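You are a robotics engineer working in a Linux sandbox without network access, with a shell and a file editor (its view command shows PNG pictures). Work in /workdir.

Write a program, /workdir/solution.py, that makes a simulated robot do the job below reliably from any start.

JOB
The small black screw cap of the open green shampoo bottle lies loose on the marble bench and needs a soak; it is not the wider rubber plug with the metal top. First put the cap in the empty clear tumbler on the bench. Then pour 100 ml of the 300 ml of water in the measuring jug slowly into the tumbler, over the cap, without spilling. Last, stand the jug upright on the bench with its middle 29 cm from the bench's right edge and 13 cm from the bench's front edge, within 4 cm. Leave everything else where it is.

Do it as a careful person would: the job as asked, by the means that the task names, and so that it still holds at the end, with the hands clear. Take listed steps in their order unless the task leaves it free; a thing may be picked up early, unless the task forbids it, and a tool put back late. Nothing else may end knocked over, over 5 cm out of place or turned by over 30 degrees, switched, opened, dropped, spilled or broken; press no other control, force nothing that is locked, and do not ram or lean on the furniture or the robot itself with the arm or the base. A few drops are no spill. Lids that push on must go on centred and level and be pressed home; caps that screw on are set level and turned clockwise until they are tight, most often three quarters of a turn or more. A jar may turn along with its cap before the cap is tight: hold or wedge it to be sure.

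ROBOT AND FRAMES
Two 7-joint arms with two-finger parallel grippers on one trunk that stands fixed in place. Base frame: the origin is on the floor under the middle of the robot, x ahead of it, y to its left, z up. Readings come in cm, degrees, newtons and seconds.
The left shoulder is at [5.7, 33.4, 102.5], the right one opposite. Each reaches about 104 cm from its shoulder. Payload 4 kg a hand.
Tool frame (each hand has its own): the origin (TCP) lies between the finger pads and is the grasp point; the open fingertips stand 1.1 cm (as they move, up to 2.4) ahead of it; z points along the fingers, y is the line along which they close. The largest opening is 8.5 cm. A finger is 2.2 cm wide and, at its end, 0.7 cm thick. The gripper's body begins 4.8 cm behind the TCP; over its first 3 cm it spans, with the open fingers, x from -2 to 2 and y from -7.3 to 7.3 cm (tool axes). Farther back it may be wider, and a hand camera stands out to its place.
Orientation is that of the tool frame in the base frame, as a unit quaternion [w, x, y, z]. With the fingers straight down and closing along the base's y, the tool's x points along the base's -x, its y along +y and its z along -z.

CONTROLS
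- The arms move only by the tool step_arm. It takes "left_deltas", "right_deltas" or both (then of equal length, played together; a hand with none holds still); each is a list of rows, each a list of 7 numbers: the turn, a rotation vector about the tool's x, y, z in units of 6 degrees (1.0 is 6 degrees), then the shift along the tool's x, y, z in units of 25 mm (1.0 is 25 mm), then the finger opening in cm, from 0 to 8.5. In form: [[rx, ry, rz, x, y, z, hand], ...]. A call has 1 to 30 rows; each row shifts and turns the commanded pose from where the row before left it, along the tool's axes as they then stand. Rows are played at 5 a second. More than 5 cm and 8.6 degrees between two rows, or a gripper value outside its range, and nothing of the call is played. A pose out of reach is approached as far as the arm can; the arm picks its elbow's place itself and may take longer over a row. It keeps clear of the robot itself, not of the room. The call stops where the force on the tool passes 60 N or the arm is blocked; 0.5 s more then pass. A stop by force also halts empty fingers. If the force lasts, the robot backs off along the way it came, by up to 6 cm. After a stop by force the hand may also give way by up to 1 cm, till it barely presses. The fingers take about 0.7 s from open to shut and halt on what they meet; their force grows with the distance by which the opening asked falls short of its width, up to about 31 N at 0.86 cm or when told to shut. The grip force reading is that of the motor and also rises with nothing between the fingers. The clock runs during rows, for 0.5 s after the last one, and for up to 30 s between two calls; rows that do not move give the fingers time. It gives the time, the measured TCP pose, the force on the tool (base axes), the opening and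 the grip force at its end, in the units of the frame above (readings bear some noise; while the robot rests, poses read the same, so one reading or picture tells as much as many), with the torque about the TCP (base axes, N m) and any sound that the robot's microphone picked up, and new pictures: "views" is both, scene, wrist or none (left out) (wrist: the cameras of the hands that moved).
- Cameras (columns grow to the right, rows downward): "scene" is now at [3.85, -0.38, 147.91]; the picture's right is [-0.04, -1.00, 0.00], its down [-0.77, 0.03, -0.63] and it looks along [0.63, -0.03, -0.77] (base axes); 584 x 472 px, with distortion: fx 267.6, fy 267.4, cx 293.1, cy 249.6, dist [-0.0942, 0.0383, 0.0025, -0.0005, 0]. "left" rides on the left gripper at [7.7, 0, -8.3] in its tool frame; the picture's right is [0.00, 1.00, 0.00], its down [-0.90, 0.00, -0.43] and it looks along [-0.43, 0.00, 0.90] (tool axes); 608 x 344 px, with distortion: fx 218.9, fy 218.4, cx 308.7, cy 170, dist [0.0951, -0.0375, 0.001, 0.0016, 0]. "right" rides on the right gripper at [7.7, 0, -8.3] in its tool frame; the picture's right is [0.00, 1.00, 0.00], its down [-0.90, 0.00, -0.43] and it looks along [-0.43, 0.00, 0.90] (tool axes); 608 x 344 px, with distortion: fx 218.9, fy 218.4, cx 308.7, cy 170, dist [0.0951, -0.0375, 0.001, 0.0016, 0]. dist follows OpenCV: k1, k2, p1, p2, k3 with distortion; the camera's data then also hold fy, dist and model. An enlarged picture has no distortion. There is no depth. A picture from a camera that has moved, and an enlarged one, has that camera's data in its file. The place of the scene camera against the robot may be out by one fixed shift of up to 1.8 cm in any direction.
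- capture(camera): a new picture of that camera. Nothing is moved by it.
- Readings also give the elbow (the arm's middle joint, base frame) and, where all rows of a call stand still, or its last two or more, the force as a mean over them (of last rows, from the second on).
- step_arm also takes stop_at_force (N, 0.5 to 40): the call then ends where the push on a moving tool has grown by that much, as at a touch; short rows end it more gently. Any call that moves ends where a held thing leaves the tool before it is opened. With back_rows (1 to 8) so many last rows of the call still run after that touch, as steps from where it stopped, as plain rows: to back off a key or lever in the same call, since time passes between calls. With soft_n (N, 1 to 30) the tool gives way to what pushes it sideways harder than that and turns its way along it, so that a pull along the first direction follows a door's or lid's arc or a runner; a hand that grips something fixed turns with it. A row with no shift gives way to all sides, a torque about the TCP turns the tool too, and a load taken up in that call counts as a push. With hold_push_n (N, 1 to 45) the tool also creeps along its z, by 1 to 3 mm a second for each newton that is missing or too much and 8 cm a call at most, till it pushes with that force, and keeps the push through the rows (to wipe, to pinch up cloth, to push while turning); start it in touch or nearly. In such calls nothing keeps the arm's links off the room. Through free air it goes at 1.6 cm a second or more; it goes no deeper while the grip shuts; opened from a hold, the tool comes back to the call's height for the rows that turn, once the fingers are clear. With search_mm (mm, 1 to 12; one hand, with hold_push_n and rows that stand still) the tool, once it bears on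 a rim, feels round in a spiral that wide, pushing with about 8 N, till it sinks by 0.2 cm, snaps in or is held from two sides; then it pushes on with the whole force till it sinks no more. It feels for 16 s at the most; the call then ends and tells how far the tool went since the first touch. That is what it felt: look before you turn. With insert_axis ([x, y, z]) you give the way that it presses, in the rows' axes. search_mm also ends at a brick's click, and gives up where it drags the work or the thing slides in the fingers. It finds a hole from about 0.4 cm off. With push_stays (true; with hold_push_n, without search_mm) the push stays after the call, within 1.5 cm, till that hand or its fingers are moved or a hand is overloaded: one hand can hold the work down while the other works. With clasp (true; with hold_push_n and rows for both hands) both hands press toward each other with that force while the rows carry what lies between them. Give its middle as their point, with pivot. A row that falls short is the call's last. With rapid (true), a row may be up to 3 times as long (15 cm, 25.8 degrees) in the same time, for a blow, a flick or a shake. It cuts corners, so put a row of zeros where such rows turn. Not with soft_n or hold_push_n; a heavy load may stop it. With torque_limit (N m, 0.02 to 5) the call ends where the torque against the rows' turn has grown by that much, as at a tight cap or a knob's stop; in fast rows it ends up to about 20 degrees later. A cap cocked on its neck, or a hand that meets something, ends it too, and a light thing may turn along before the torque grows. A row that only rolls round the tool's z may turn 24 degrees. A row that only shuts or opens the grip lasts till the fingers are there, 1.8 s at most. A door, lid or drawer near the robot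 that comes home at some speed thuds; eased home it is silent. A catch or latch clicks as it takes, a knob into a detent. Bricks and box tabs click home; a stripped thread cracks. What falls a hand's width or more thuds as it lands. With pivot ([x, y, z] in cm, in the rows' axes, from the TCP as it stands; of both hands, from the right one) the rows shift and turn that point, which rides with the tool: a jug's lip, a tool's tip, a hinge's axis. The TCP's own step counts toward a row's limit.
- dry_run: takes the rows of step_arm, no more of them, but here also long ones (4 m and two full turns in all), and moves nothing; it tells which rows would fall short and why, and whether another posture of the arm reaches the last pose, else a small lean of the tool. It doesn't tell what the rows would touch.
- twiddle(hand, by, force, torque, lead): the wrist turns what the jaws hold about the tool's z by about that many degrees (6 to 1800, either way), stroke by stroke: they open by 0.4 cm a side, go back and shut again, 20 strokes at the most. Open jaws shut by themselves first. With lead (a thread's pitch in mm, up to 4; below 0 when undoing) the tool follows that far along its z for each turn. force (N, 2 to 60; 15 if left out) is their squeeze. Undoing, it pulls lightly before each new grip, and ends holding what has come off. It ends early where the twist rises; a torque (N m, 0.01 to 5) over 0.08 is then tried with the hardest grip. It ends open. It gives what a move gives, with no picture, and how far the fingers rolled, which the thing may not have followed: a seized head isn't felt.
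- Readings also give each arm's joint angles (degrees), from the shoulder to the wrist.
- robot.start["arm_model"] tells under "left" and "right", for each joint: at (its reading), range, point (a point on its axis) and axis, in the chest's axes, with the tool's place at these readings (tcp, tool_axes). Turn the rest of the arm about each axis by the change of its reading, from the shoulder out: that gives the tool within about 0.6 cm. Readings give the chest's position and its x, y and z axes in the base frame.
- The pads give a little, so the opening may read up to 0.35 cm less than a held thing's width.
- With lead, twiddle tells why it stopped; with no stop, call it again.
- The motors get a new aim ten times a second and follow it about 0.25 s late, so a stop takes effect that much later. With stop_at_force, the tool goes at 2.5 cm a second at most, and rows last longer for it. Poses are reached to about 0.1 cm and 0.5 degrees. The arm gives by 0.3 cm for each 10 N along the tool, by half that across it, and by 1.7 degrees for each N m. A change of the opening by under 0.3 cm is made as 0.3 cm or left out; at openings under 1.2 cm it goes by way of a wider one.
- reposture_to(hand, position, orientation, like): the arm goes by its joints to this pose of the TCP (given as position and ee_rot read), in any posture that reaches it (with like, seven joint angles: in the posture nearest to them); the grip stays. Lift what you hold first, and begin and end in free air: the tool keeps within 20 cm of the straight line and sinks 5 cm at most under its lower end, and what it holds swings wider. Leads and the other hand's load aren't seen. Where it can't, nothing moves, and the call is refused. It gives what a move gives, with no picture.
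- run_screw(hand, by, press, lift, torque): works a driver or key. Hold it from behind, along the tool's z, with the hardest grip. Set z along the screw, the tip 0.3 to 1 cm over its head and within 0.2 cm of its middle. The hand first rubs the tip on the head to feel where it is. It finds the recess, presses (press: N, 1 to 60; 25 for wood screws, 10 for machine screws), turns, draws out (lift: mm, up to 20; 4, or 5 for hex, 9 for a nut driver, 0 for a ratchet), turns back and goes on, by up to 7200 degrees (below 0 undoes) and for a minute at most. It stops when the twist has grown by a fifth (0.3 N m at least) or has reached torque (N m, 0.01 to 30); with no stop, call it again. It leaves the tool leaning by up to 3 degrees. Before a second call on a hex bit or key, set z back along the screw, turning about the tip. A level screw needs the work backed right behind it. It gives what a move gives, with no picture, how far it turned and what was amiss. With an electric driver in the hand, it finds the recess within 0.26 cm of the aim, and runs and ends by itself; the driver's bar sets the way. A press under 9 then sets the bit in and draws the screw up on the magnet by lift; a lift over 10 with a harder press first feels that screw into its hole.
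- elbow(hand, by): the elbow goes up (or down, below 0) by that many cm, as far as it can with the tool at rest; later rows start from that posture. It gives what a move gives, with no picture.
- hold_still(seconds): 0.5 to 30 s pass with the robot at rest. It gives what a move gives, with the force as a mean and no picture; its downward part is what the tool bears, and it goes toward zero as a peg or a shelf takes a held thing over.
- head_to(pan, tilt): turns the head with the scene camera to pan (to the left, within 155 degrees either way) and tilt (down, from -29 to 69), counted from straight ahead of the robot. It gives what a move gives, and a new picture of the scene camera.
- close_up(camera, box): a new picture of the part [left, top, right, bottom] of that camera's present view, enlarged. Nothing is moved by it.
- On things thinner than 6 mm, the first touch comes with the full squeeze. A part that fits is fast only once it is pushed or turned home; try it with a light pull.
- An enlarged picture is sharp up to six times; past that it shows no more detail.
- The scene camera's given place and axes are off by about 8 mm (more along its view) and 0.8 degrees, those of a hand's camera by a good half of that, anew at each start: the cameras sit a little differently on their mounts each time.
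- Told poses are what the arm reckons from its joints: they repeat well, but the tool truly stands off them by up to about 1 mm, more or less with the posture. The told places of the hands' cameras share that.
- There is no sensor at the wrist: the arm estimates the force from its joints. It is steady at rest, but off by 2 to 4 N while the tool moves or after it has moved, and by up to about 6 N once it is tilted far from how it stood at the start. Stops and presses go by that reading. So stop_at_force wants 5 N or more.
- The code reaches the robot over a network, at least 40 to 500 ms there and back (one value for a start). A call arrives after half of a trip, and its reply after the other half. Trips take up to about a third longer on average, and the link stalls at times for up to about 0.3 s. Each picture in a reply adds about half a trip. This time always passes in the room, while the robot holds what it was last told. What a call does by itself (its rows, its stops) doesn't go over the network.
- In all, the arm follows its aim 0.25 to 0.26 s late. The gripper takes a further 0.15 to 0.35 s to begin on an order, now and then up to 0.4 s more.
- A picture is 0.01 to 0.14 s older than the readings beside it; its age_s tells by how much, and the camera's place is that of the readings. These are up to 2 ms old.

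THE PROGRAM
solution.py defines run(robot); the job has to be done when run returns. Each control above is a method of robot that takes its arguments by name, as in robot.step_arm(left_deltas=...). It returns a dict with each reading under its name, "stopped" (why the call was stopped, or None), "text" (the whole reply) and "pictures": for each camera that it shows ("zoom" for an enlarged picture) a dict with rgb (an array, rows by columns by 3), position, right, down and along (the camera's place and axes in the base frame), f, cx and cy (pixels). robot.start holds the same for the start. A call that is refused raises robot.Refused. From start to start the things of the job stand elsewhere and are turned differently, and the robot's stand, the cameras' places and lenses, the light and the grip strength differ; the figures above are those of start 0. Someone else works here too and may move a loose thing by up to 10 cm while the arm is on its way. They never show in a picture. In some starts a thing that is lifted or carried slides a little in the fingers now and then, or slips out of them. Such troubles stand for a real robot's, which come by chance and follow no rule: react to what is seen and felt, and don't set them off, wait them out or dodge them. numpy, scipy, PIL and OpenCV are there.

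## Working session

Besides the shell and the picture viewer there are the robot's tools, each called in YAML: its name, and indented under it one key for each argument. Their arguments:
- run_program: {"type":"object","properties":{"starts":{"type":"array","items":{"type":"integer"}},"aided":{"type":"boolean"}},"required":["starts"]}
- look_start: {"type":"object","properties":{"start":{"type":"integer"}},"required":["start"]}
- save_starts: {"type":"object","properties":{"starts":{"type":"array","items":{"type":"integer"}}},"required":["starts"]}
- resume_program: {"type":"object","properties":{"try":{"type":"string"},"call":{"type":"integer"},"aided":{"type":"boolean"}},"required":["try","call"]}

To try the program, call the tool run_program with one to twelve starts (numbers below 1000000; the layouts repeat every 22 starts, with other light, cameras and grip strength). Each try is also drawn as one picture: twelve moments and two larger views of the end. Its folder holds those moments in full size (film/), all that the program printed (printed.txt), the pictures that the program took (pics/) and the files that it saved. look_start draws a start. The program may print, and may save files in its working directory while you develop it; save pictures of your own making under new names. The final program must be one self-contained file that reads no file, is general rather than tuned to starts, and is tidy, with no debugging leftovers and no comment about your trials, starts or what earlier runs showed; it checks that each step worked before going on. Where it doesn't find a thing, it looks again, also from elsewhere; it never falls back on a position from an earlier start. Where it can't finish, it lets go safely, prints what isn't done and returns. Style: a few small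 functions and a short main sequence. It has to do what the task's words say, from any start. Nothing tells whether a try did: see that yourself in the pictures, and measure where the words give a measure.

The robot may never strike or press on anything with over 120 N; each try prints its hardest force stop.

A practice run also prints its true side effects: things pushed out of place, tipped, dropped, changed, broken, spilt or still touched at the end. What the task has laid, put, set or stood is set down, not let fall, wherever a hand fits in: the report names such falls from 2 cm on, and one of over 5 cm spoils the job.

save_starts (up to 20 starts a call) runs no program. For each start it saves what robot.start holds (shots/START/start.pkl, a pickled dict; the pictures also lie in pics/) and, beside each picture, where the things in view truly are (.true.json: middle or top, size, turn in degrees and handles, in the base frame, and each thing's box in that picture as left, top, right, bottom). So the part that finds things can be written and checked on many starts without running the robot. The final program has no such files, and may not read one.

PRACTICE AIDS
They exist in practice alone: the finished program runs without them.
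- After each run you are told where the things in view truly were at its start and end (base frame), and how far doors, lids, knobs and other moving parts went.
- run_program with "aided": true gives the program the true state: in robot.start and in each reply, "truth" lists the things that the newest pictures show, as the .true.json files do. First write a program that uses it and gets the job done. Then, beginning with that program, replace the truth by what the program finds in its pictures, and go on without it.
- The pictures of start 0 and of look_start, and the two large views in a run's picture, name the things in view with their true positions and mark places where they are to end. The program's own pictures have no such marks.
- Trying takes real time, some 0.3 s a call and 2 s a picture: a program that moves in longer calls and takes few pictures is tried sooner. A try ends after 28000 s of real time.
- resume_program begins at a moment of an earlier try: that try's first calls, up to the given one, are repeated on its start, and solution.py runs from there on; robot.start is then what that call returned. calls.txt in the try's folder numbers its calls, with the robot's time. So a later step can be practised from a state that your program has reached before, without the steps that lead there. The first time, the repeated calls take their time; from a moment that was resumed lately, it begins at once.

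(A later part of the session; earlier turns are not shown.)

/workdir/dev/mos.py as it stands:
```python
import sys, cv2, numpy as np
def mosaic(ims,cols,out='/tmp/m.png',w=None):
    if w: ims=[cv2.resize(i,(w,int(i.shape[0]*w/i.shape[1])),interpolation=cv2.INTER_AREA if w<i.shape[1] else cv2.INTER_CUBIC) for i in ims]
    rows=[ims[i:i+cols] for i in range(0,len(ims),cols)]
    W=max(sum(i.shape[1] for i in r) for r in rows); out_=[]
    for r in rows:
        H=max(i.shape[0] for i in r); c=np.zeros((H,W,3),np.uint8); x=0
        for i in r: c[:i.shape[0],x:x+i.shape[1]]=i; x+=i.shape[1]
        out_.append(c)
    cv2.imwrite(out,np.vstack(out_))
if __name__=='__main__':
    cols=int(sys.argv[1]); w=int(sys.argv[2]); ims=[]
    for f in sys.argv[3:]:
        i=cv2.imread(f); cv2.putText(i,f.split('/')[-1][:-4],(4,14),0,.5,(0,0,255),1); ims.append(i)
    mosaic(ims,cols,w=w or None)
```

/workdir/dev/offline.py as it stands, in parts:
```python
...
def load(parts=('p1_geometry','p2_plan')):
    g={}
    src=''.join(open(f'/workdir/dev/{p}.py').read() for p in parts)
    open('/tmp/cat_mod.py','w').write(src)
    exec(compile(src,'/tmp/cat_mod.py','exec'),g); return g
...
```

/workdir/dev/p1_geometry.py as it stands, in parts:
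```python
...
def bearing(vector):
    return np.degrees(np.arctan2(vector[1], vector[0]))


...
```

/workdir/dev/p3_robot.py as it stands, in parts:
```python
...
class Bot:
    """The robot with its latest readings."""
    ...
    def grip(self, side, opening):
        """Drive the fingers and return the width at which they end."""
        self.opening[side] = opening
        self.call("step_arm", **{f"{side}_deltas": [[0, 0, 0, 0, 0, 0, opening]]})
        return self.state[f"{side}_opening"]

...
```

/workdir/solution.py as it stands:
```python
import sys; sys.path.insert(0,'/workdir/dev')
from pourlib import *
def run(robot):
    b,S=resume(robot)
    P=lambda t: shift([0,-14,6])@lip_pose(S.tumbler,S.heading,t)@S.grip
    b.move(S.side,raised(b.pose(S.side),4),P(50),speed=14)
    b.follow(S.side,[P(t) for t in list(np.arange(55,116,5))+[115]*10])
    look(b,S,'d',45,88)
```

```bash
cd /workdir; cat > dev/footer.py <<'E'


# ---- DEV FOOTER
import pickle as _pk, time as _tm, os as _os
np.set_printoptions(precision=2, suppress=True, linewidth=200)
_L = open('log.txt', 'w'); _n = [0]; _T0 = _tm.time(); _B = [None]
def _log(*a): print(f'[{_B[0].state["time_s"] if _B[0] else 0:6.1f} {_tm.time()-_T0:5.0f}]', *a, file=_L, flush=True)
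_call = Bot.call
def _logged(self, control, **k):
    _B[0] = self; r = _call(self, control, **k); _n[0] += 1
    if r.get('stopped'): _log('STOP', _n[0], control, r['stopped'])
    for cam, pic in (r.get('pictures') or {}).items():
        _os.makedirs('d', exist_ok=True)
        st = {q: v for q, v in self.state.items() if q not in ('pictures', 'arm_model', 'truth')}
        _pk.dump(dict(pic=pic, state=st, truth=r.get('truth'), offset=self.head_offset.copy(), hand=dict(self.hand_offsets)), open(f'd/{_n[0]:03d}_{cam}.pkl', 'wb'))
    return r
Bot.call = _logged
def _brief(x):
    if isinstance(x, Record):
        d = {k: v for k, v in vars(x).items() if k in ('cost', 'heading', 'lift', 'drop', 'style', 'tumbler', 'goal', 'ml', 'tilt')}
        if hasattr(x, 'arm'): d['side'] = x.arm.side
        if hasattr(x, 'grip'): d['gdip'] = np.degrees(np.arcsin(-x.grip[2, 2]))
        for k in ('place', 'jug'):
            if isinstance(getattr(x, k, 0), np.ndarray): d[k] = _brief(getattr(x, k))
        return ' '.join(f'{k}={_brief(v)}' for k, v in d.items())
    if isinstance(x, np.ndarray) and x.shape == (4, 4): return f'{x[:3, 3]}@{bearing(x[:2, 0]):.0f}'
    if isinstance(x, (tuple, list)): return '(' + ', '.join(_brief(y) for y in x if not isinstance(y, (Picture, Bot))) + ')'
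    if isinstance(x, float): return f'{x:.2f}'
    return getattr(x, '__name__', None) or str(x)
def _wrap(name, args=None):
    f = globals()[name]
    def g(*a, **k):
        if args is not None and name in ('take_jug', 'pick_cap', 'set_down', 'pour'):
            _log(_n[0], '>', name, _brief([a[i] for i in args])); _pk.dump([x for x in a[1:] if not isinstance(x, Bot)] and [{q: v for q, v in vars(x).items() if q != 'arm'} if isinstance(x, Record) else x for x in a[1:]], open(f'd/{_n[0]:03d}_{name}.dat', 'wb')); return f(*a, **k)
        try: r = f(*a, **k)
        except Trouble as e: _log(_n[0], name, 'TROUBLE', e); raise
        _log(_n[0], name, _brief([a[i] for i in args or ()]), '->', _brief(r)); return r
    globals()[name] = g
for _name, _a in dict(locate=[1], fit_jug=None, survey=None, find_cap=None, realign=[2], take_jug=[2], pick_cap=[2], set_down=[2, 3], pour=[], tip=[3], water_volume=None, pad_offset=None, next_step=[1], withdraw=None).items(): _wrap(_name, _a)
_grip = Bot.grip
def _g(self, side, o): w = _grip(self, side, o); _log(_n[0], 'grip', side, o, w, self.state[side + '_ft_force']); return w
Bot.grip = _g
_run = run
def run(robot):
    _run(robot); _log('END'); robot.head_to(pan=150, tilt=-20)
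E
cat > build.sh <<'E'
#!/bin/bash
cd /workdir/dev; cat p1_geometry.py p2_plan.py p4_vision.py p3_robot.py p5_job.py > ../solution.py
[ "$1" = final ] || cat footer.py >> ../solution.py
python3 -m py_compile ../solution.py && wc -l ../solution.py
E
chmod +x build.sh; ./build.sh
```

```text
1001 ../solution.py
```

run_program:
  starts: [137,136,140,147]
  aided: true

```text
start 137: the program ran to its end; ended at 154 s after 83 calls; force stops 0; side effects: none; picture: runs/020_start137/film.png
truly, at the start (base frame, cm): lid middle [72.0, 34.0, 80.8], turned -90.0 degrees; tumbler middle [68.6, 17.8, 84.6], turned 6.0 degrees; measuring jug middle [79.6, -7.2, 87.3], turned -56.0 degrees; front strip top [72.8, 7.2, 80.0], turned -90.0 degrees
truly, at the end (base frame, cm): lid middle [69.1, 18.0, 83.2], turned -97.0 degrees; tumbler middle [68.6, 17.8, 84.6], turned 6.0 degrees; measuring jug middle [74.3, -21.0, 87.3], turned -40.0 degrees; front strip top [72.8, 7.2, 80.0], turned -90.0 degrees; bathroom door middle [27.5, 92.1, 100.4], turned to 0.0 degrees (shut 0.0, open 88.0)
truly, parts that move: bathroom door turns from 0 (shut) to 88 (open) degrees: 0 at the start, 0 to 0 on the way, 0 at the end; spray trigger turns from 0 (shut) to 20 (open) degrees: -0 at the start, -0 to -0 on the way, -0 at the end; empty soap box flap turns from 0 (shut) to 88 (open) degrees: 62 at the start, 62 to 62 on the way, 62 at the end; shower cap box flap turns from 0 (shut) to 88 (open) degrees: 0 at the start, 0 to 0 on the way, 0 at the end; soap box flap turns from 0 (shut) to 88 (open) degrees: 0 at the start, 0 to 0 on the way, 0 at the end
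The cap is in the tumbler.
94 ml have been poured.
The jug stands at its place.

start 136: the program ran to its end; ended at 162 s after 89 calls; force stops 0; side effects: none; picture: runs/020_start136/film.png
truly, at the start (base frame, cm): lid middle [72.0, 24.0, 80.8], turned -90.0 degrees; tumbler middle [72.2, 10.8, 84.6], turned 113.0 degrees; measuring jug middle [66.6, -9.1, 87.3], turned 69.0 degrees; front strip top [72.8, -2.8, 80.0], turned -90.0 degrees
truly, at the end (base frame, cm): tumbler middle [72.2, 10.8, 84.6], turned 113.0 degrees; measuring jug middle [74.4, -30.8, 87.3], turned 37.0 degrees; front strip top [72.8, -2.8, 80.0], turned -90.0 degrees; bathroom door middle [27.5, 82.1, 100.4], turned to 0.0 degrees (shut 0.0, open 88.0)
truly, parts that move: bathroom door turns from 0 (shut) to 88 (open) degrees: 0 at the start, 0 to 0 on the way, 0 at the end; door knob turns from 0 (shut) to 60 (open) degrees: -0 at the start, -0 to -0 on the way, -0 at the end; spray trigger turns from 0 (shut) to 20 (open) degrees: -0 at the start, -0 to -0 on the way, -0 at the end; empty soap box flap turns from 0 (shut) to 88 (open) degrees: 62 at the start, 62 to 62 on the way, 62 at the end; shower cap box flap turns from 0 (shut) to 88 (open) degrees: 0 at the start, 0 to 0 on the way, 0 at the end
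The cap is in the tumbler.
106 ml have been poured.
The jug stands at its place.

start 140: the program ran to its end; ended at 222 s after 101 calls; force stops 0; side effects: none; picture: runs/020_start140/film.png
truly, at the start (base frame, cm): lid middle [77.0, 29.0, 80.8], turned -90.0 degrees; tumbler middle [73.1, 6.5, 84.6], turned -161.0 degrees; measuring jug middle [77.6, -14.4, 87.3], turned -164.0 degrees; front strip top [77.8, 2.2, 80.0], turned -90.0 degrees; bathroom door middle [32.5, 87.1, 100.4], turned to 0.0 degrees (shut 0.0, open 88.0)
truly, at the end (base frame, cm): tumbler middle [73.1, 6.5, 84.6], turned -161.0 degrees; measuring jug middle [79.0, -26.3, 87.3], turned -81.0 degrees; front strip top [77.8, 2.2, 80.0], turned -90.0 degrees; bathroom door middle [32.5, 87.1, 100.4], turned to 0.0 degrees (shut 0.0, open 88.0)
truly, parts that move: bathroom door turns from 0 (shut) to 88 (open) degrees: 0 at the start, 0 to 0 on the way, 0 at the end; spray trigger turns from 0 (shut) to 20 (open) degrees: -0 at the start, -0 to -0 on the way, -0 at the end; empty soap box flap turns from 0 (shut) to 88 (open) degrees: 62 at the start, 62 to 62 on the way, 62 at the end; shower cap box flap turns from 0 (shut) to 88 (open) degrees: 0 at the start, 0 to 0 on the way, 0 at the end; soap box flap turns from 0 (shut) to 88 (open) degrees: 0 at the start, 0 to 0 on the way, 0 at the end
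The cap is in the tumbler.
104 ml have been poured.
The jug stands at its place.

start 147: the program ran to its end; ended at 935 s after 294 calls; force stops 0; side effects: jug is still touched; picture: runs/020_start147/film.png
truly, at the start (base frame, cm): lid middle [77.0, 34.0, 80.8], turned -90.0 degrees; tumbler middle [74.8, 44.3, 84.6], turned 37.0 degrees; measuring jug middle [83.5, -7.2, 87.3], turned -161.0 degrees; front strip top [77.8, 7.2, 80.0], turned -90.0 degrees
truly, at the end (base frame, cm): tumbler middle [74.8, 44.3, 84.6], turned 37.0 degrees; measuring jug middle [87.1, 12.3, 87.3], turned -103.0 degrees; front strip top [77.8, 7.2, 80.0], turned -90.0 degrees; nail brush middle [99.5, 3.0, 81.7], turned -96.0 degrees; sponge middle [108.0, 4.5, 81.6]; glass cloth middle [104.5, -9.7, 81.1], its own corners [[98.4, -3.6, 80.3], [98.0, -4.7, 80.8], [96.6, -5.6, 81.1], [98.7, -3.5, 81.8]], 28% lying open; empty soap box flap middle [93.5, -19.2, 80.4], turned to 62.0 degrees (shut 0.0, open 88.0); shower cap box flap middle [100.7, -18.8, 80.8], turned to 0.0 degrees (shut 0.0, open 88.0); empty soap box middle [93.7, -22.5, 80.8], turned -87.0 degrees; shower cap box middle [100.5, -21.5, 80.8], turned -94.0 degrees; soap box flap middle [108.2, -18.9, 80.8], turned to 0.0 degrees (shut 0.0, open 88.0); soap box middle [108.5, -21.5, 80.8], turned -84.0 degrees; soap wrapper middle [103.4, -27.0, 80.7], its own corners [[100.5, -24.5, 80.0], [100.4, -29.3, 80.0], [106.4, -29.5, 80.0], [106.5, -24.6, 80.0]], 70% lying open; lid middle [109.0, -28.0, 84.9], turned -90.0 degrees; bath gel miniature middle [109.0, -28.0, 82.7], turned -90.0 degrees; cleaning tub middle [109.4, 39.1, 84.1], turned -47.0 degrees
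truly, parts that move: bathroom door turns from 0 (shut) to 88 (open) degrees: 0 at the start, 0 to 0 on the way, 0 at the end; spray trigger turns from 0 (shut) to 20 (open) degrees: -0 at the start, -0 to -0 on the way, -0 at the end; empty soap box flap turns from 0 (shut) to 88 (open) degrees: 62 at the start, 62 to 62 on the way, 62 at the end; shower cap box flap turns from 0 (shut) to 88 (open) degrees: 0 at the start, 0 to 0 on the way, 0 at the end; soap box flap turns from 0 (shut) to 88 (open) degrees: 0 at the start, 0 to 0 on the way, 0 at the end
Starting over: the tumbler is no longer where it was.
Starting over: the tumbler is no longer where it was.
Starting over: the tumbler is no longer where it was.
Starting over: the tumbler is no longer where it was.
Starting over: the tumbler is no longer where it was.
Starting over: the tumbler is no longer where it was.
Starting over: the tumbler is no longer where it was.
Starting over: the tumbler is no longer where it was.
Starting over: the tumbler is no longer where it was.
Starting over: the tumbler is no longer where it was.
Starting over: the tumbler is no longer where it was.
Starting over: the tumbler is no longer where it was.
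The cap is in the tumbler.
NOT DONE: 0 ml have been poured.
NOT DONE: the jug is not at its place.
```

```bash
cd /workdir; cat runs/020_start137/log.txt; sed -n 1,110p runs/020_start147/log.txt | grep -v -e 'locate (cap' | tail -50
```

```text
[   0.0     0] 0 withdraw () -> None
[  18.2    39] 6 locate (tumbler_score) -> ([67.97 16.83 80.  ], 0.9198689)
[  18.2    40] 6 locate (tumbler_score) -> ([67.1  16.57 80.84], 0.95634085)
[  18.2    44] 6 locate (rim_score) -> ([77.5  -6.33 80.  ], 0.8536616)
[  18.2    45] 6 locate (rim_score) -> ([75.57 -6.16 81.56], 0.9492039)
[  18.2    55] 7 locate (tumbler_score) -> ([66.72 16.46 80.  ], 0.95704204)
[  18.2    56] 7 locate (rim_score) -> ([75.83 -6.18 80.18], 0.93685645)
[  18.2    56] 7 locate (rim_score) -> ([76.06 -6.18 80.  ], 0.93331885)
[  18.2    56] 7 survey () -> (tumbler=[66.72 16.46] goal=[ 71.31 -21.43] jug=[76.06 -6.18 80.  ]@124)
[  18.2    56] 7 locate (cap_score) -> ([70.16 32.23 80.85], 0.9037615)
[  18.2    56] 7 locate (cap_score) -> ([68.94 16.63 81.95], 0.015292687)
[  18.2    56] 7 find_cap () -> [70.16 32.23]
[  18.2    57] 7 > pick_cap (cost=4.32 style=(-1.14, 86, 0) side=left)
[  28.3    61] 8 grip left 4.2 4.25 [0.7, -0.2, -1.0]
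[  31.6    69] 10 pad_offset () -> ([-0.28  0.06  0.48], 0.6023863)
[  31.6    69] 10 locate (cap_score) -> ([72.04 34.14 80.85], 0.81651)
[  31.6    69] 10 realign ([1.89 1.91]) -> None
[  31.6    72] 11 locate (tumbler_score) -> ([68.61 18.37 80.  ], 0.98210835)
[  36.4    79] 13 pad_offset () -> ([-0.24  0.04  0.78], 0.6387041)
[  36.4    79] 13 locate (cap_score) -> ([72.22 34.01 80.85], 0.83297265)
[  36.4    79] 13 realign ([ 0.18 -0.13]) -> None
[  40.4    86] 15 grip left 0 2.03 [0.2, -0.5, -0.7]
[  44.4    99] 17 locate (tumbler_score) -> ([68.71 17.73 80.  ], 0.48643398)
[  48.5   107] 19 grip left 2.7 2.65 [0.7, 0.0, -1.3]
[  50.7   110] 20 next_step (ml=0.00 tilt=0.00) -> None
[  50.7   110] 20 withdraw () -> None
[  54.8   124] 25 locate (tumbler_score) -> ([68.8  18.23 80.  ], 0.95591354)
[  54.8   125] 25 locate (tumbler_score) -> ([68.96 18.28 79.84], 0.9568782)
[  54.8   127] 25 locate (rim_score) -> ([78.1 -4.4 80. ], 0.9505634)
[  54.8   127] 25 locate (rim_score) -> ([77.97 -4.38 80.09], 0.95327)
[  54.8   136] 26 locate (tumbler_score) -> ([68.78 18.23 80.  ], 0.95609736)
[  54.8   137] 26 locate (rim_score) -> ([78.03 -4.44 80.09], 0.9296959)
[  54.8   137] 26 locate (rim_score) -> ([78.14 -4.44 80.  ], 0.9281664)
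[  54.8   137] 26 survey () -> (tumbler=[68.78 18.23] goal=[ 73.38 -19.63] jug=[78.14 -4.44 80.  ]@124)
[  54.8   137] 26 locate (cap_score) -> ([69.82 18.3  80.85], 0.75075436)
[  54.8   137] 26 locate (cap_score) -> ([68.78 18.06 81.95], 0.7628229)
[  54.8   137] 26 find_cap () -> None
[  54.8   140] 26 > take_jug (cost=13.74 lift=3 heading=135 drop=3 side=right gdip=3.00 place=[ 72.46 -18.86  80.  ]@140)
[  64.8   146] 27 grip right 3.6 3.63 [0.0, -0.8, 0.2]
[  72.7   163] 29 locate (rim_score) -> ([78.1 -4.4 80. ], 0.94135785)
[  75.5   171] 31 pad_offset () -> ([ 0.73 -0.08 -0.66], 0.6378749)
[  75.5   173] 31 fit_jug () -> ([77.99 -5.24 80.  ]@124, 0.66188926)
[  75.5   173] 31 realign ([-0.16 -0.8 ]) -> None
[  75.5   180] 32 locate (tumbler_score) -> ([68.62 17.43 80.  ], 0.9815926)
[  82.9   187] 34 grip right 0 1.25 [1.1, -2.9, -0.6]
[  85.9   196] 35 > pour ()
[  89.5   207] 36 tip (40.00) -> None
[  89.5   208] 37 locate (tumbler_score) -> ([68.65 17.41 80.  ], 0.9958966)
[  89.5   208] 37 water_volume () -> None
[  92.3   222] 38 tip (54.00) -> None
[  93.8   239] 39 tip (54.00) -> None
[  95.7   257] 40 tip (55.25) -> None
[  95.7   260] 41 locate (tumbler_score) -> ([68.59 17.38 80.  ], 0.91335887)
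[  95.7   260] 41 water_volume () -> None
[  97.1   270] 42 tip (56.50) -> None
[  97.1   273] 43 locate (tumbler_score) -> ([68.62 17.41 80.  ], 0.88842076)
[  97.1   273] 43 water_volume () -> None
[  98.4   285] 44 tip (57.75) -> None
[  98.4   289] 45 locate (tumbler_score) -> ([68.57 17.43 80.  ], 0.89159673)
[  98.4   289] 45 water_volume () -> None
[  99.7   300] 46 tip (59.00) -> None
[  99.7   303] 47 locate (tumbler_score) -> ([68.59 17.38 80.  ], 0.81946856)
[  99.7   303] 47 water_volume () -> None
[ 101.0   316] 48 tip (60.25) -> None
[ 101.0   319] 49 locate (tumbler_score) -> ([68.51 17.43 80.  ], 0.83015233)
[ 101.0   319] 49 water_volume () -> None
[ 102.3   332] 50 tip (61.50) -> None
[ 102.3   334] 51 locate (tumbler_score) -> ([68.57 17.43 80.  ], 0.77683526)
[ 102.3   334] 51 water_volume () -> None
[ 103.7   347] 52 tip (62.75) -> None
[ 103.7   351] 53 locate (tumbler_score) -> ([68.65 17.43 80.  ], 0.8360519)
[ 103.7   351] 53 water_volume () -> None
[ 105.0   363] 54 tip (64.00) -> None
[ 105.0   367] 55 locate (tumbler_score) -> ([68.57 17.35 80.  ], 0.823342)
[ 105.0   367] 55 water_volume () -> None
[ 106.3   381] 56 tip (65.25) -> None
[ 106.3   384] 57 locate (tumbler_score) -> ([68.51 17.41 80.  ], 0.8046934)
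[ 106.3   384] 57 water_volume () -> None
[ 107.4   401] 58 tip (66.50) -> None
[ 107.4   406] 59 locate (tumbler_score) -> ([68.57 17.43 80.  ], 0.7749586)
[ 107.4   406] 59 water_volume () -> None
[ 108.8   431] 60 tip (67.75) -> None
[ 108.8   436] 61 locate (tumbler_score) -> ([68.65 17.43 80.  ], 0.77348703)
[ 108.8   436] 61 water_volume () -> None
[ 110.1   457] 62 tip (69.00) -> None
[ 110.1   463] 63 locate (tumbler_score) -> ([68.65 17.41 80.  ], 0.75456357)
[ 110.1   463] 63 water_volume () -> 31.05
[ 111.5   487] 64 tip (70.25) -> None
[ 111.5   491] 65 locate (tumbler_score) -> ([68.68 17.43 80.  ], 0.7593568)
[ 111.5   491] 65 water_volume () -> 45.54
[ 113.1   513] 66 tip (71.50) -> None
[ 113.1   517] 67 locate (tumbler_score) -> ([68.59 17.43 80.  ], 0.7017975)
[ 113.1   517] 67 water_volume () -> 72.45
[ 114.2   533] 68 tip (72.67) -> None
[ 114.2   537] 69 locate (tumbler_score) -> ([68.57 17.41 80.  ], 0.62605137)
[ 114.2   537] 69 water_volume () -> 93.84
[ 116.3   558] 70 tip (54.00) -> None
[ 116.3   563] 71 locate (tumbler_score) -> ([68.59 17.41 80.  ], 0.8131418)
[ 116.3   563] 71 water_volume () -> 93.84
[ 120.8   576] 72 tip (0) -> None
[ 120.8   576] 72 > set_down ([ 72.3  -19.66  80.  ]@140, 3)
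[ 130.9   602] 75 grip right 3.6 3.63 [1.5, -1.9, -1.1]
[ 130.9   602] 75 next_step (ml=93.84 tilt=72.67) -> None
[ 134.3   609] 76 withdraw () -> None
[ 144.3   638] 81 locate (tumbler_score) -> ([68.63 17.47 80.  ], 0.8621842)
[ 144.3   638] 81 locate (tumbler_score) -> ([68.88 17.53 79.76], 0.87049633)
[ 144.3   640] 81 locate (rim_score) -> ([ 72.17 -19.2   80.  ], 0.8720333)
[ 144.3   641] 81 locate (rim_score) -> ([ 71.94 -19.13  80.2 ], 0.8763744)
[ 144.3   651] 82 locate (tumbler_score) -> ([68.63 17.47 80.  ], 0.8621842)
[ 144.3   652] 82 locate (rim_score) -> ([ 71.94 -19.16  80.2 ], 0.91126555)
[ 144.3   652] 82 locate (rim_score) -> ([ 72.17 -19.22  80.  ], 0.90758836)
[ 144.3   652] 82 survey () -> (tumbler=[68.63 17.47] goal=[ 73.22 -20.46] jug=[ 72.17 -19.22  80.  ]@140)
[ 144.3   653] 82 next_step (ml=93.84 tilt=72.67) -> None
[ 144.3   653] END
[ 128.6   313] 48 > take_jug (cost=44.67 lift=7.50 heading=90 drop=3 side=left gdip=14.00 place=[ 79.79 -19.42  80.  ]@40)
[ 140.3   318] 49 grip left 3.6 3.64 [1.2, 0.8, 0.1]
[ 145.9   331] 51 locate (rim_score) -> ([85.96 -7.02 80.  ], 0.6545349)
[ 149.7   339] 53 pad_offset () -> ([ 0.73 -0.53  1.06], 0.64908797)
[ 149.7   342] 53 fit_jug () -> ([86.   -6.93 80.  ]@17, 0.54081756)
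[ 149.7   342] 53 realign ([0.   0.04]) -> None
[ 149.7   349] 54 locate (tumbler_score) -> ([75.06 43.47 80.  ], 0.48365366)
[ 158.3   358] 56 grip left 0 1.19 [2.0, 2.6, 2.1]
[ 164.9   374] 57 > pour ()
[ 168.9   386] 58 tip (40.00) -> None
[ 168.9   389] 59 locate (tumbler_score) -> ([77.01 44.63 80.  ], -0.016946495)
[ 168.9   389] 59 > set_down ([86.   -6.93 80.  ]@17, 11)
[ 183.4   426] STOP 62 step_arm stopped in row 12 (left hand): the force on the tool changed by as much as was asked; the commanded pose now lies on the row's line, as far along as the tool got
[ 185.0   429] 63 grip left 3.6 3.6 [1.5, 1.2, 2.0]
[ 185.0   429] 63 next_step TROUBLE the tumbler is no longer where it was
[ 188.5   436] 64 withdraw () -> None
[ 195.8   457] 69 locate (tumbler_score) -> ([75.03 43.47 80.  ], 0.9405654)
[ 195.8   458] 69 locate (tumbler_score) -> ([75.1  43.51 79.93], 0.9409718)
[ 195.8   459] 69 locate (rim_score) -> ([86.13 -7.27 80.  ], 0.85895914)
[ 195.8   460] 69 locate (rim_score) -> ([86.33 -7.27 79.87], 0.8592108)
[ 195.8   468] 70 locate (tumbler_score) -> ([75.01 43.47 80.  ], 0.94082195)
[ 195.8   469] 70 locate (rim_score) -> ([86.24 -7.29 79.91], 0.8663951)
[ 195.8   469] 70 locate (rim_score) -> ([86.11 -7.27 80.  ], 0.86637205)
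[ 195.8   469] 70 survey () -> (tumbler=[75.01 43.47] goal=[ 78.87 -20.12] jug=[86.11 -7.27 80.  ]@21)
[ 195.8   470] 70 > take_jug (cost=44.00 lift=12 heading=90 drop=3 side=left gdip=14.00 place=[ 79.79 -19.35  80.  ]@40)
[ 206.6   474] 71 grip left 3.6 3.64 [1.0, 0.4, 0.7]
[ 211.7   486] 73 locate (rim_score) -> ([86.11 -7.27 80.  ], 0.67118114)
[ 215.3   495] 75 pad_offset () -> ([ 0.71 -0.54  1.01], 0.6428866)
[ 215.3   497] 75 fit_jug () -> ([86.09 -7.27 80.  ]@19, 0.53749245)
[ 215.3   497] 75 realign ([-0.02  0.  ]) -> None
[ 215.3   504] 76 locate (tumbler_score) -> ([75.08 43.47 80.  ], 0.4572713)
[ 224.0   513] 78 grip left 0 1.22 [1.4, 3.1, 1.6]
[ 230.9   531] 79 > pour ()
[ 234.9   541] 80 tip (40.00) -> None
[ 234.9   544] 81 locate (tumbler_score) -> ([73.93 44.63 80.  ], -0.02194274)
[ 234.9   544] 81 > set_down ([86.09 -7.27 80.  ]@19, 11)
[ 249.4   573] STOP 84 step_arm stopped in row 12 (left hand): the force on the tool changed by as much as was asked; the commanded pose now lies on the row's line, as far along as the tool got
[ 251.3   578] 85 grip left 3.6 3.6 [1.4, 1.8, 2.1]
[ 251.3   578] 85 next_step TROUBLE the tumbler is no longer where it was
[ 254.8   584] 86 withdraw () -> None
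[ 261.8   606] 91 locate (tumbler_score) -> ([75.   43.47 80.  ], 0.9408147)
[ 261.8   606] 91 locate (tumbler_score) -> ([75.07 43.51 79.93], 0.9410915)
[ 261.8   608] 91 locate (rim_score) -> ([86.27 -7.93 80.  ], 0.8596058)
[ 261.8   609] 91 locate (rim_score) -> ([86.2  -7.91 80.04], 0.86020786)
[ 261.8   617] 92 locate (tumbler_score) -> ([75.   43.47 80.  ], 0.9408147)
[ 261.8   617] 92 locate (rim_score) -> ([87.02 -8.04 79.38], 0.8647751)
[ 261.8   618] 92 locate (rim_score) -> ([86.07 -8.   80.  ], 0.8646028)
[ 261.8   618] 92 survey () -> (tumbler=[75.   43.47] goal=[ 78.84 -20.12] jug=[86.07 -8.   80.  ]@22)
[ 261.8   640] 92 > take_jug (cost=37.69 drop=3 side=left gdip=3.00 place=[80.84 16.88 80.  ]@70)
[ 294.1   669] 93 grip left 3.6 3.64 [1.8, 1.4, 1.1]
```

View /workdir/runs/020_start137/film.png

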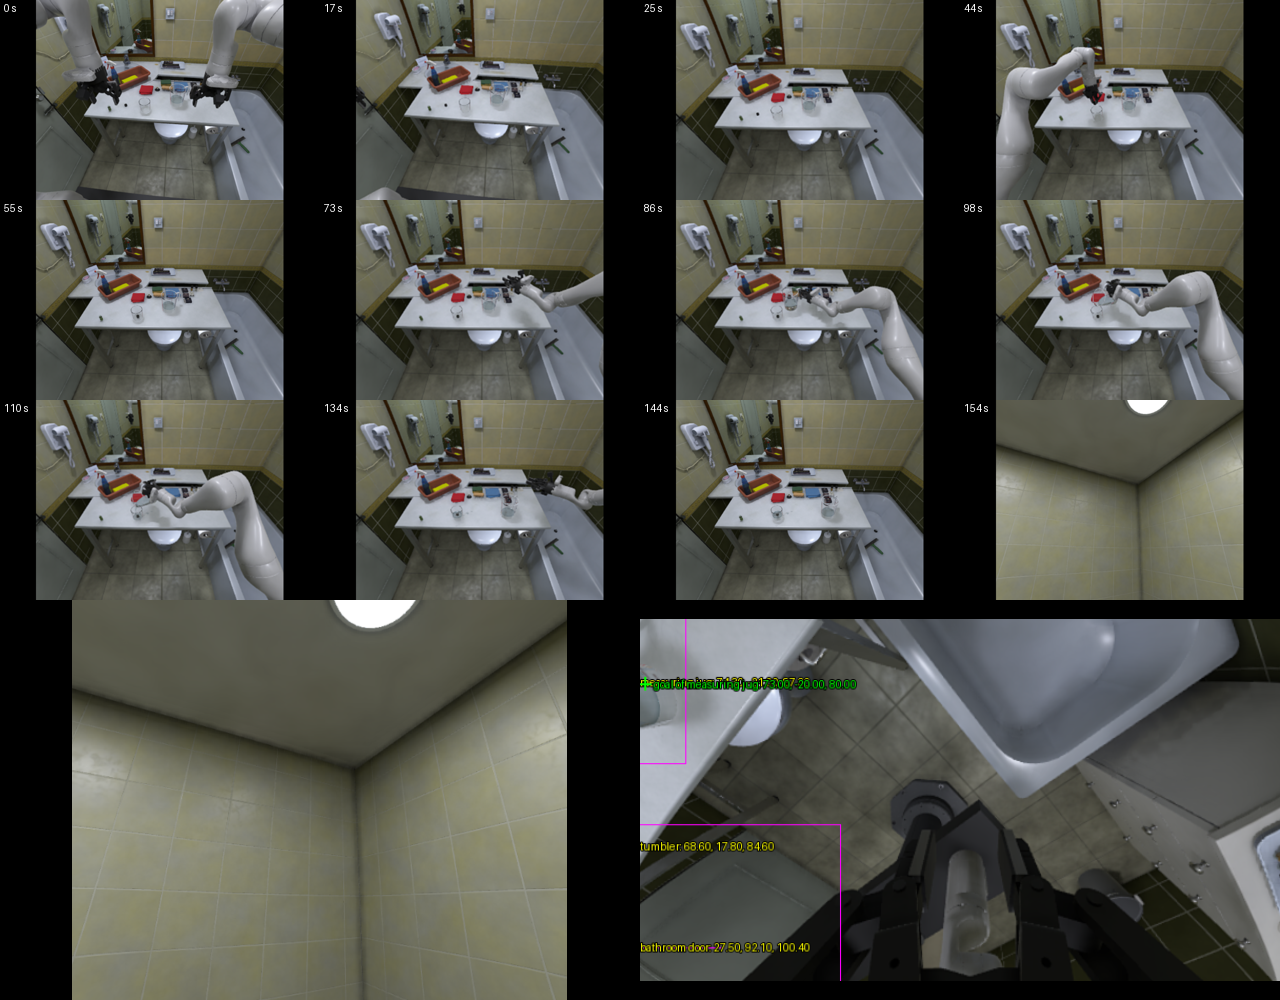

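```bash
cd /workdir; cat > dev/show.py <<'E'
import sys,glob,pickle,cv2; sys.path.insert(0,'/workdir/dev')
from mos import mosaic
ims=[]
for a in sys.argv[3:]:
    d,ns=a.split(':')
    for n in ns.split(','):
        r=range(int(n.split('-')[0]),int(n.split('-')[-1])+1)
        for k in r:
            for f in glob.glob(f'/workdir/runs/{d}/d/{k:03d}_*.pkl'):
                i=pickle.load(open(f,'rb'))['pic']['rgb'][...,::-1].copy(); cv2.putText(i,f'{d[-3:]}:{k}',(6,24),0,.8,(0,0,255),2); ims.append(i)
mosaic(ims,int(sys.argv[1]),w=int(sys.argv[2]))
E
python3 dev/show.py 5 310 020_start147:53,54,59,81 020_start137:57-71 020_start136:61-77; grep -e tip -e water -e '>  *take' -e STOP runs/020_start136/log.txt | tail -22; grep -e tip -e water -e '> take' -e STOP runs/020_start140/log.txt | tail -22; grep -e '> take' -e TROUB runs/020_start147/log.txt; ls runs/020_start147/film
```

```text
[ 106.6   363] 56 water_volume () -> None
[ 108.0   375] 57 tip (65.25) -> None
[ 108.0   380] 58 water_volume () -> None
[ 109.6   396] 59 tip (66.50) -> None
[ 109.6   400] 60 water_volume () -> None
[ 110.9   422] 61 tip (67.75) -> None
[ 110.9   426] 62 water_volume () -> None
[ 112.3   452] 63 tip (69.00) -> None
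[ 112.3   457] 64 water_volume () -> None
[ 113.6   476] 65 tip (70.25) -> None
[ 113.6   480] 66 water_volume () -> 21.39
[ 115.0   500] 67 tip (71.50) -> None
[ 115.0   504] 68 water_volume () -> 49.68
[ 116.3   523] 69 tip (72.75) -> None
[ 116.3   527] 70 water_volume () -> 69.69
[ 117.7   544] 71 tip (74.00) -> None
[ 117.7   548] 72 water_volume () -> 89.70
[ 118.6   559] 73 tip (74.19) -> None
[ 118.6   564] 74 water_volume () -> None
[ 120.9   584] 75 tip (54.00) -> None
[ 120.9   589] 76 water_volume () -> 106.26
[ 125.2   604] 77 tip (0) -> None
[ 169.0   497] 69 water_volume () -> None
[ 170.4   509] 70 tip (62.75) -> None
[ 170.4   512] 71 water_volume () -> None
[ 172.1   525] 72 tip (64.00) -> None
[ 172.1   528] 73 water_volume () -> None
[ 173.3   539] 74 tip (65.25) -> None
[ 173.3   542] 75 water_volume () -> None
[ 175.0   556] 76 tip (66.50) -> None
[ 175.0   561] 77 water_volume () -> None
[ 176.2   574] 78 tip (67.75) -> None
[ 176.2   577] 79 water_volume () -> None
[ 177.7   594] 80 tip (69.00) -> None
[ 177.7   598] 81 water_volume () -> 35.19
[ 179.2   617] 82 tip (70.25) -> None
[ 179.2   621] 83 water_volume () -> 48.99
[ 180.6   641] 84 tip (71.50) -> None
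[ 180.6   646] 85 water_volume () -> 73.83
[ 182.4   676] 86 tip (72.60) -> None
[ 182.4   681] 87 water_volume () -> 93.15
[ 184.8   712] 88 tip (54.00) -> None
[ 184.8   718] 89 water_volume () -> 104.19
[ 189.2   734] 90 tip (0) -> None
[  61.3   153] 26 > take_jug (cost=37.66 lift=3 heading=105 drop=3 side=left gdip=25.00 place=[ 79.47 -18.19  80.  ]@60)
[ 119.3   274] 41 next_step TROUBLE the tumbler is no longer where it was
[ 128.6   313] 48 > take_jug (cost=44.67 lift=7.50 heading=90 drop=3 side=left gdip=14.00 place=[ 79.79 -19.42  80.  ]@40)
[ 185.0   429] 63 next_step TROUBLE the tumbler is no longer where it was
[ 195.8   470] 70 > take_jug (cost=44.00 lift=12 heading=90 drop=3 side=left gdip=14.00 place=[ 79.79 -19.35  80.  ]@40)
[ 251.3   578] 85 next_step TROUBLE the tumbler is no longer where it was
[ 261.8   640] 92 > take_jug (cost=37.69 drop=3 side=left gdip=3.00 place=[80.84 16.88 80.  ]@70)
[ 342.0   791] 110 > take_jug (cost=27.05 lift=3 heading=90 drop=3 side=left gdip=14.00 place=[ 79.9  -19.33  80.  ]@40)
[ 393.2   882] 124 next_step TROUBLE the tumbler is no longer where it was
[ 405.7   939] 131 > take_jug (cost=27.06 lift=3 heading=90 drop=3 side=left gdip=14.00 place=[ 80.01 -18.8   80.  ]@40)
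[ 458.3  1032] 145 next_step TROUBLE the tumbler is no longer where it was
[ 470.9  1080] 152 > take_jug (cost=27.14 lift=3 heading=90 drop=3 side=left gdip=14.00 place=[ 79.99 -18.82  80.  ]@40)
[ 525.5  1182] 166 next_step TROUBLE the tumbler is no longer where it was
[ 538.2  1231] 173 > take_jug (cost=27.39 lift=3 heading=90 drop=3 side=left gdip=14.00 place=[ 80.07 -18.8   80.  ]@40)
[ 592.1  1345] 187 next_step TROUBLE the tumbler is no longer where it was
[ 604.6  1399] 194 > take_jug (cost=27.76 lift=3 heading=90 drop=3 side=left gdip=14.00 place=[ 80.01 -18.95  80.  ]@40)
[ 662.1  1512] 208 next_step TROUBLE the tumbler is no longer where it was
[ 674.5  1559] 215 > take_jug (cost=27.88 lift=3 heading=90 drop=3 side=left gdip=14.00 place=[ 80.14 -18.77  80.  ]@40)
[ 725.5  1646] 229 next_step TROUBLE the tumbler is no longer where it was
[ 738.0  1686] 236 > take_jug (cost=31.45 lift=3 heading=90 drop=3 side=left gdip=14.00 place=[ 80.07 -18.84  80.  ]@40)
[ 794.3  1780] 250 next_step TROUBLE the tumbler is no longer where it was
[ 806.6  1822] 257 > take_jug (cost=38.14 lift=3 heading=90 drop=3 side=left gdip=14.00 place=[ 80.12 -18.82  80.  ]@40)
[ 860.8  1948] 271 next_step TROUBLE the tumbler is no longer where it was
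[ 873.9  1992] 278 > take_jug (cost=37.44 lift=7.50 heading=90 drop=3 side=left gdip=14.00 place=[ 80.16 -18.82  80.  ]@40)
[ 931.4  2132] 293 next_step TROUBLE the tumbler is no longer where it was
00_0s.png
01_39s.png
02_78s.png
03_146s.png
04_207s.png
05_313s.png
06_406s.png
07_538s.png
08_673s.png
09_779s.png
10_874s.png
11_935s.png
```

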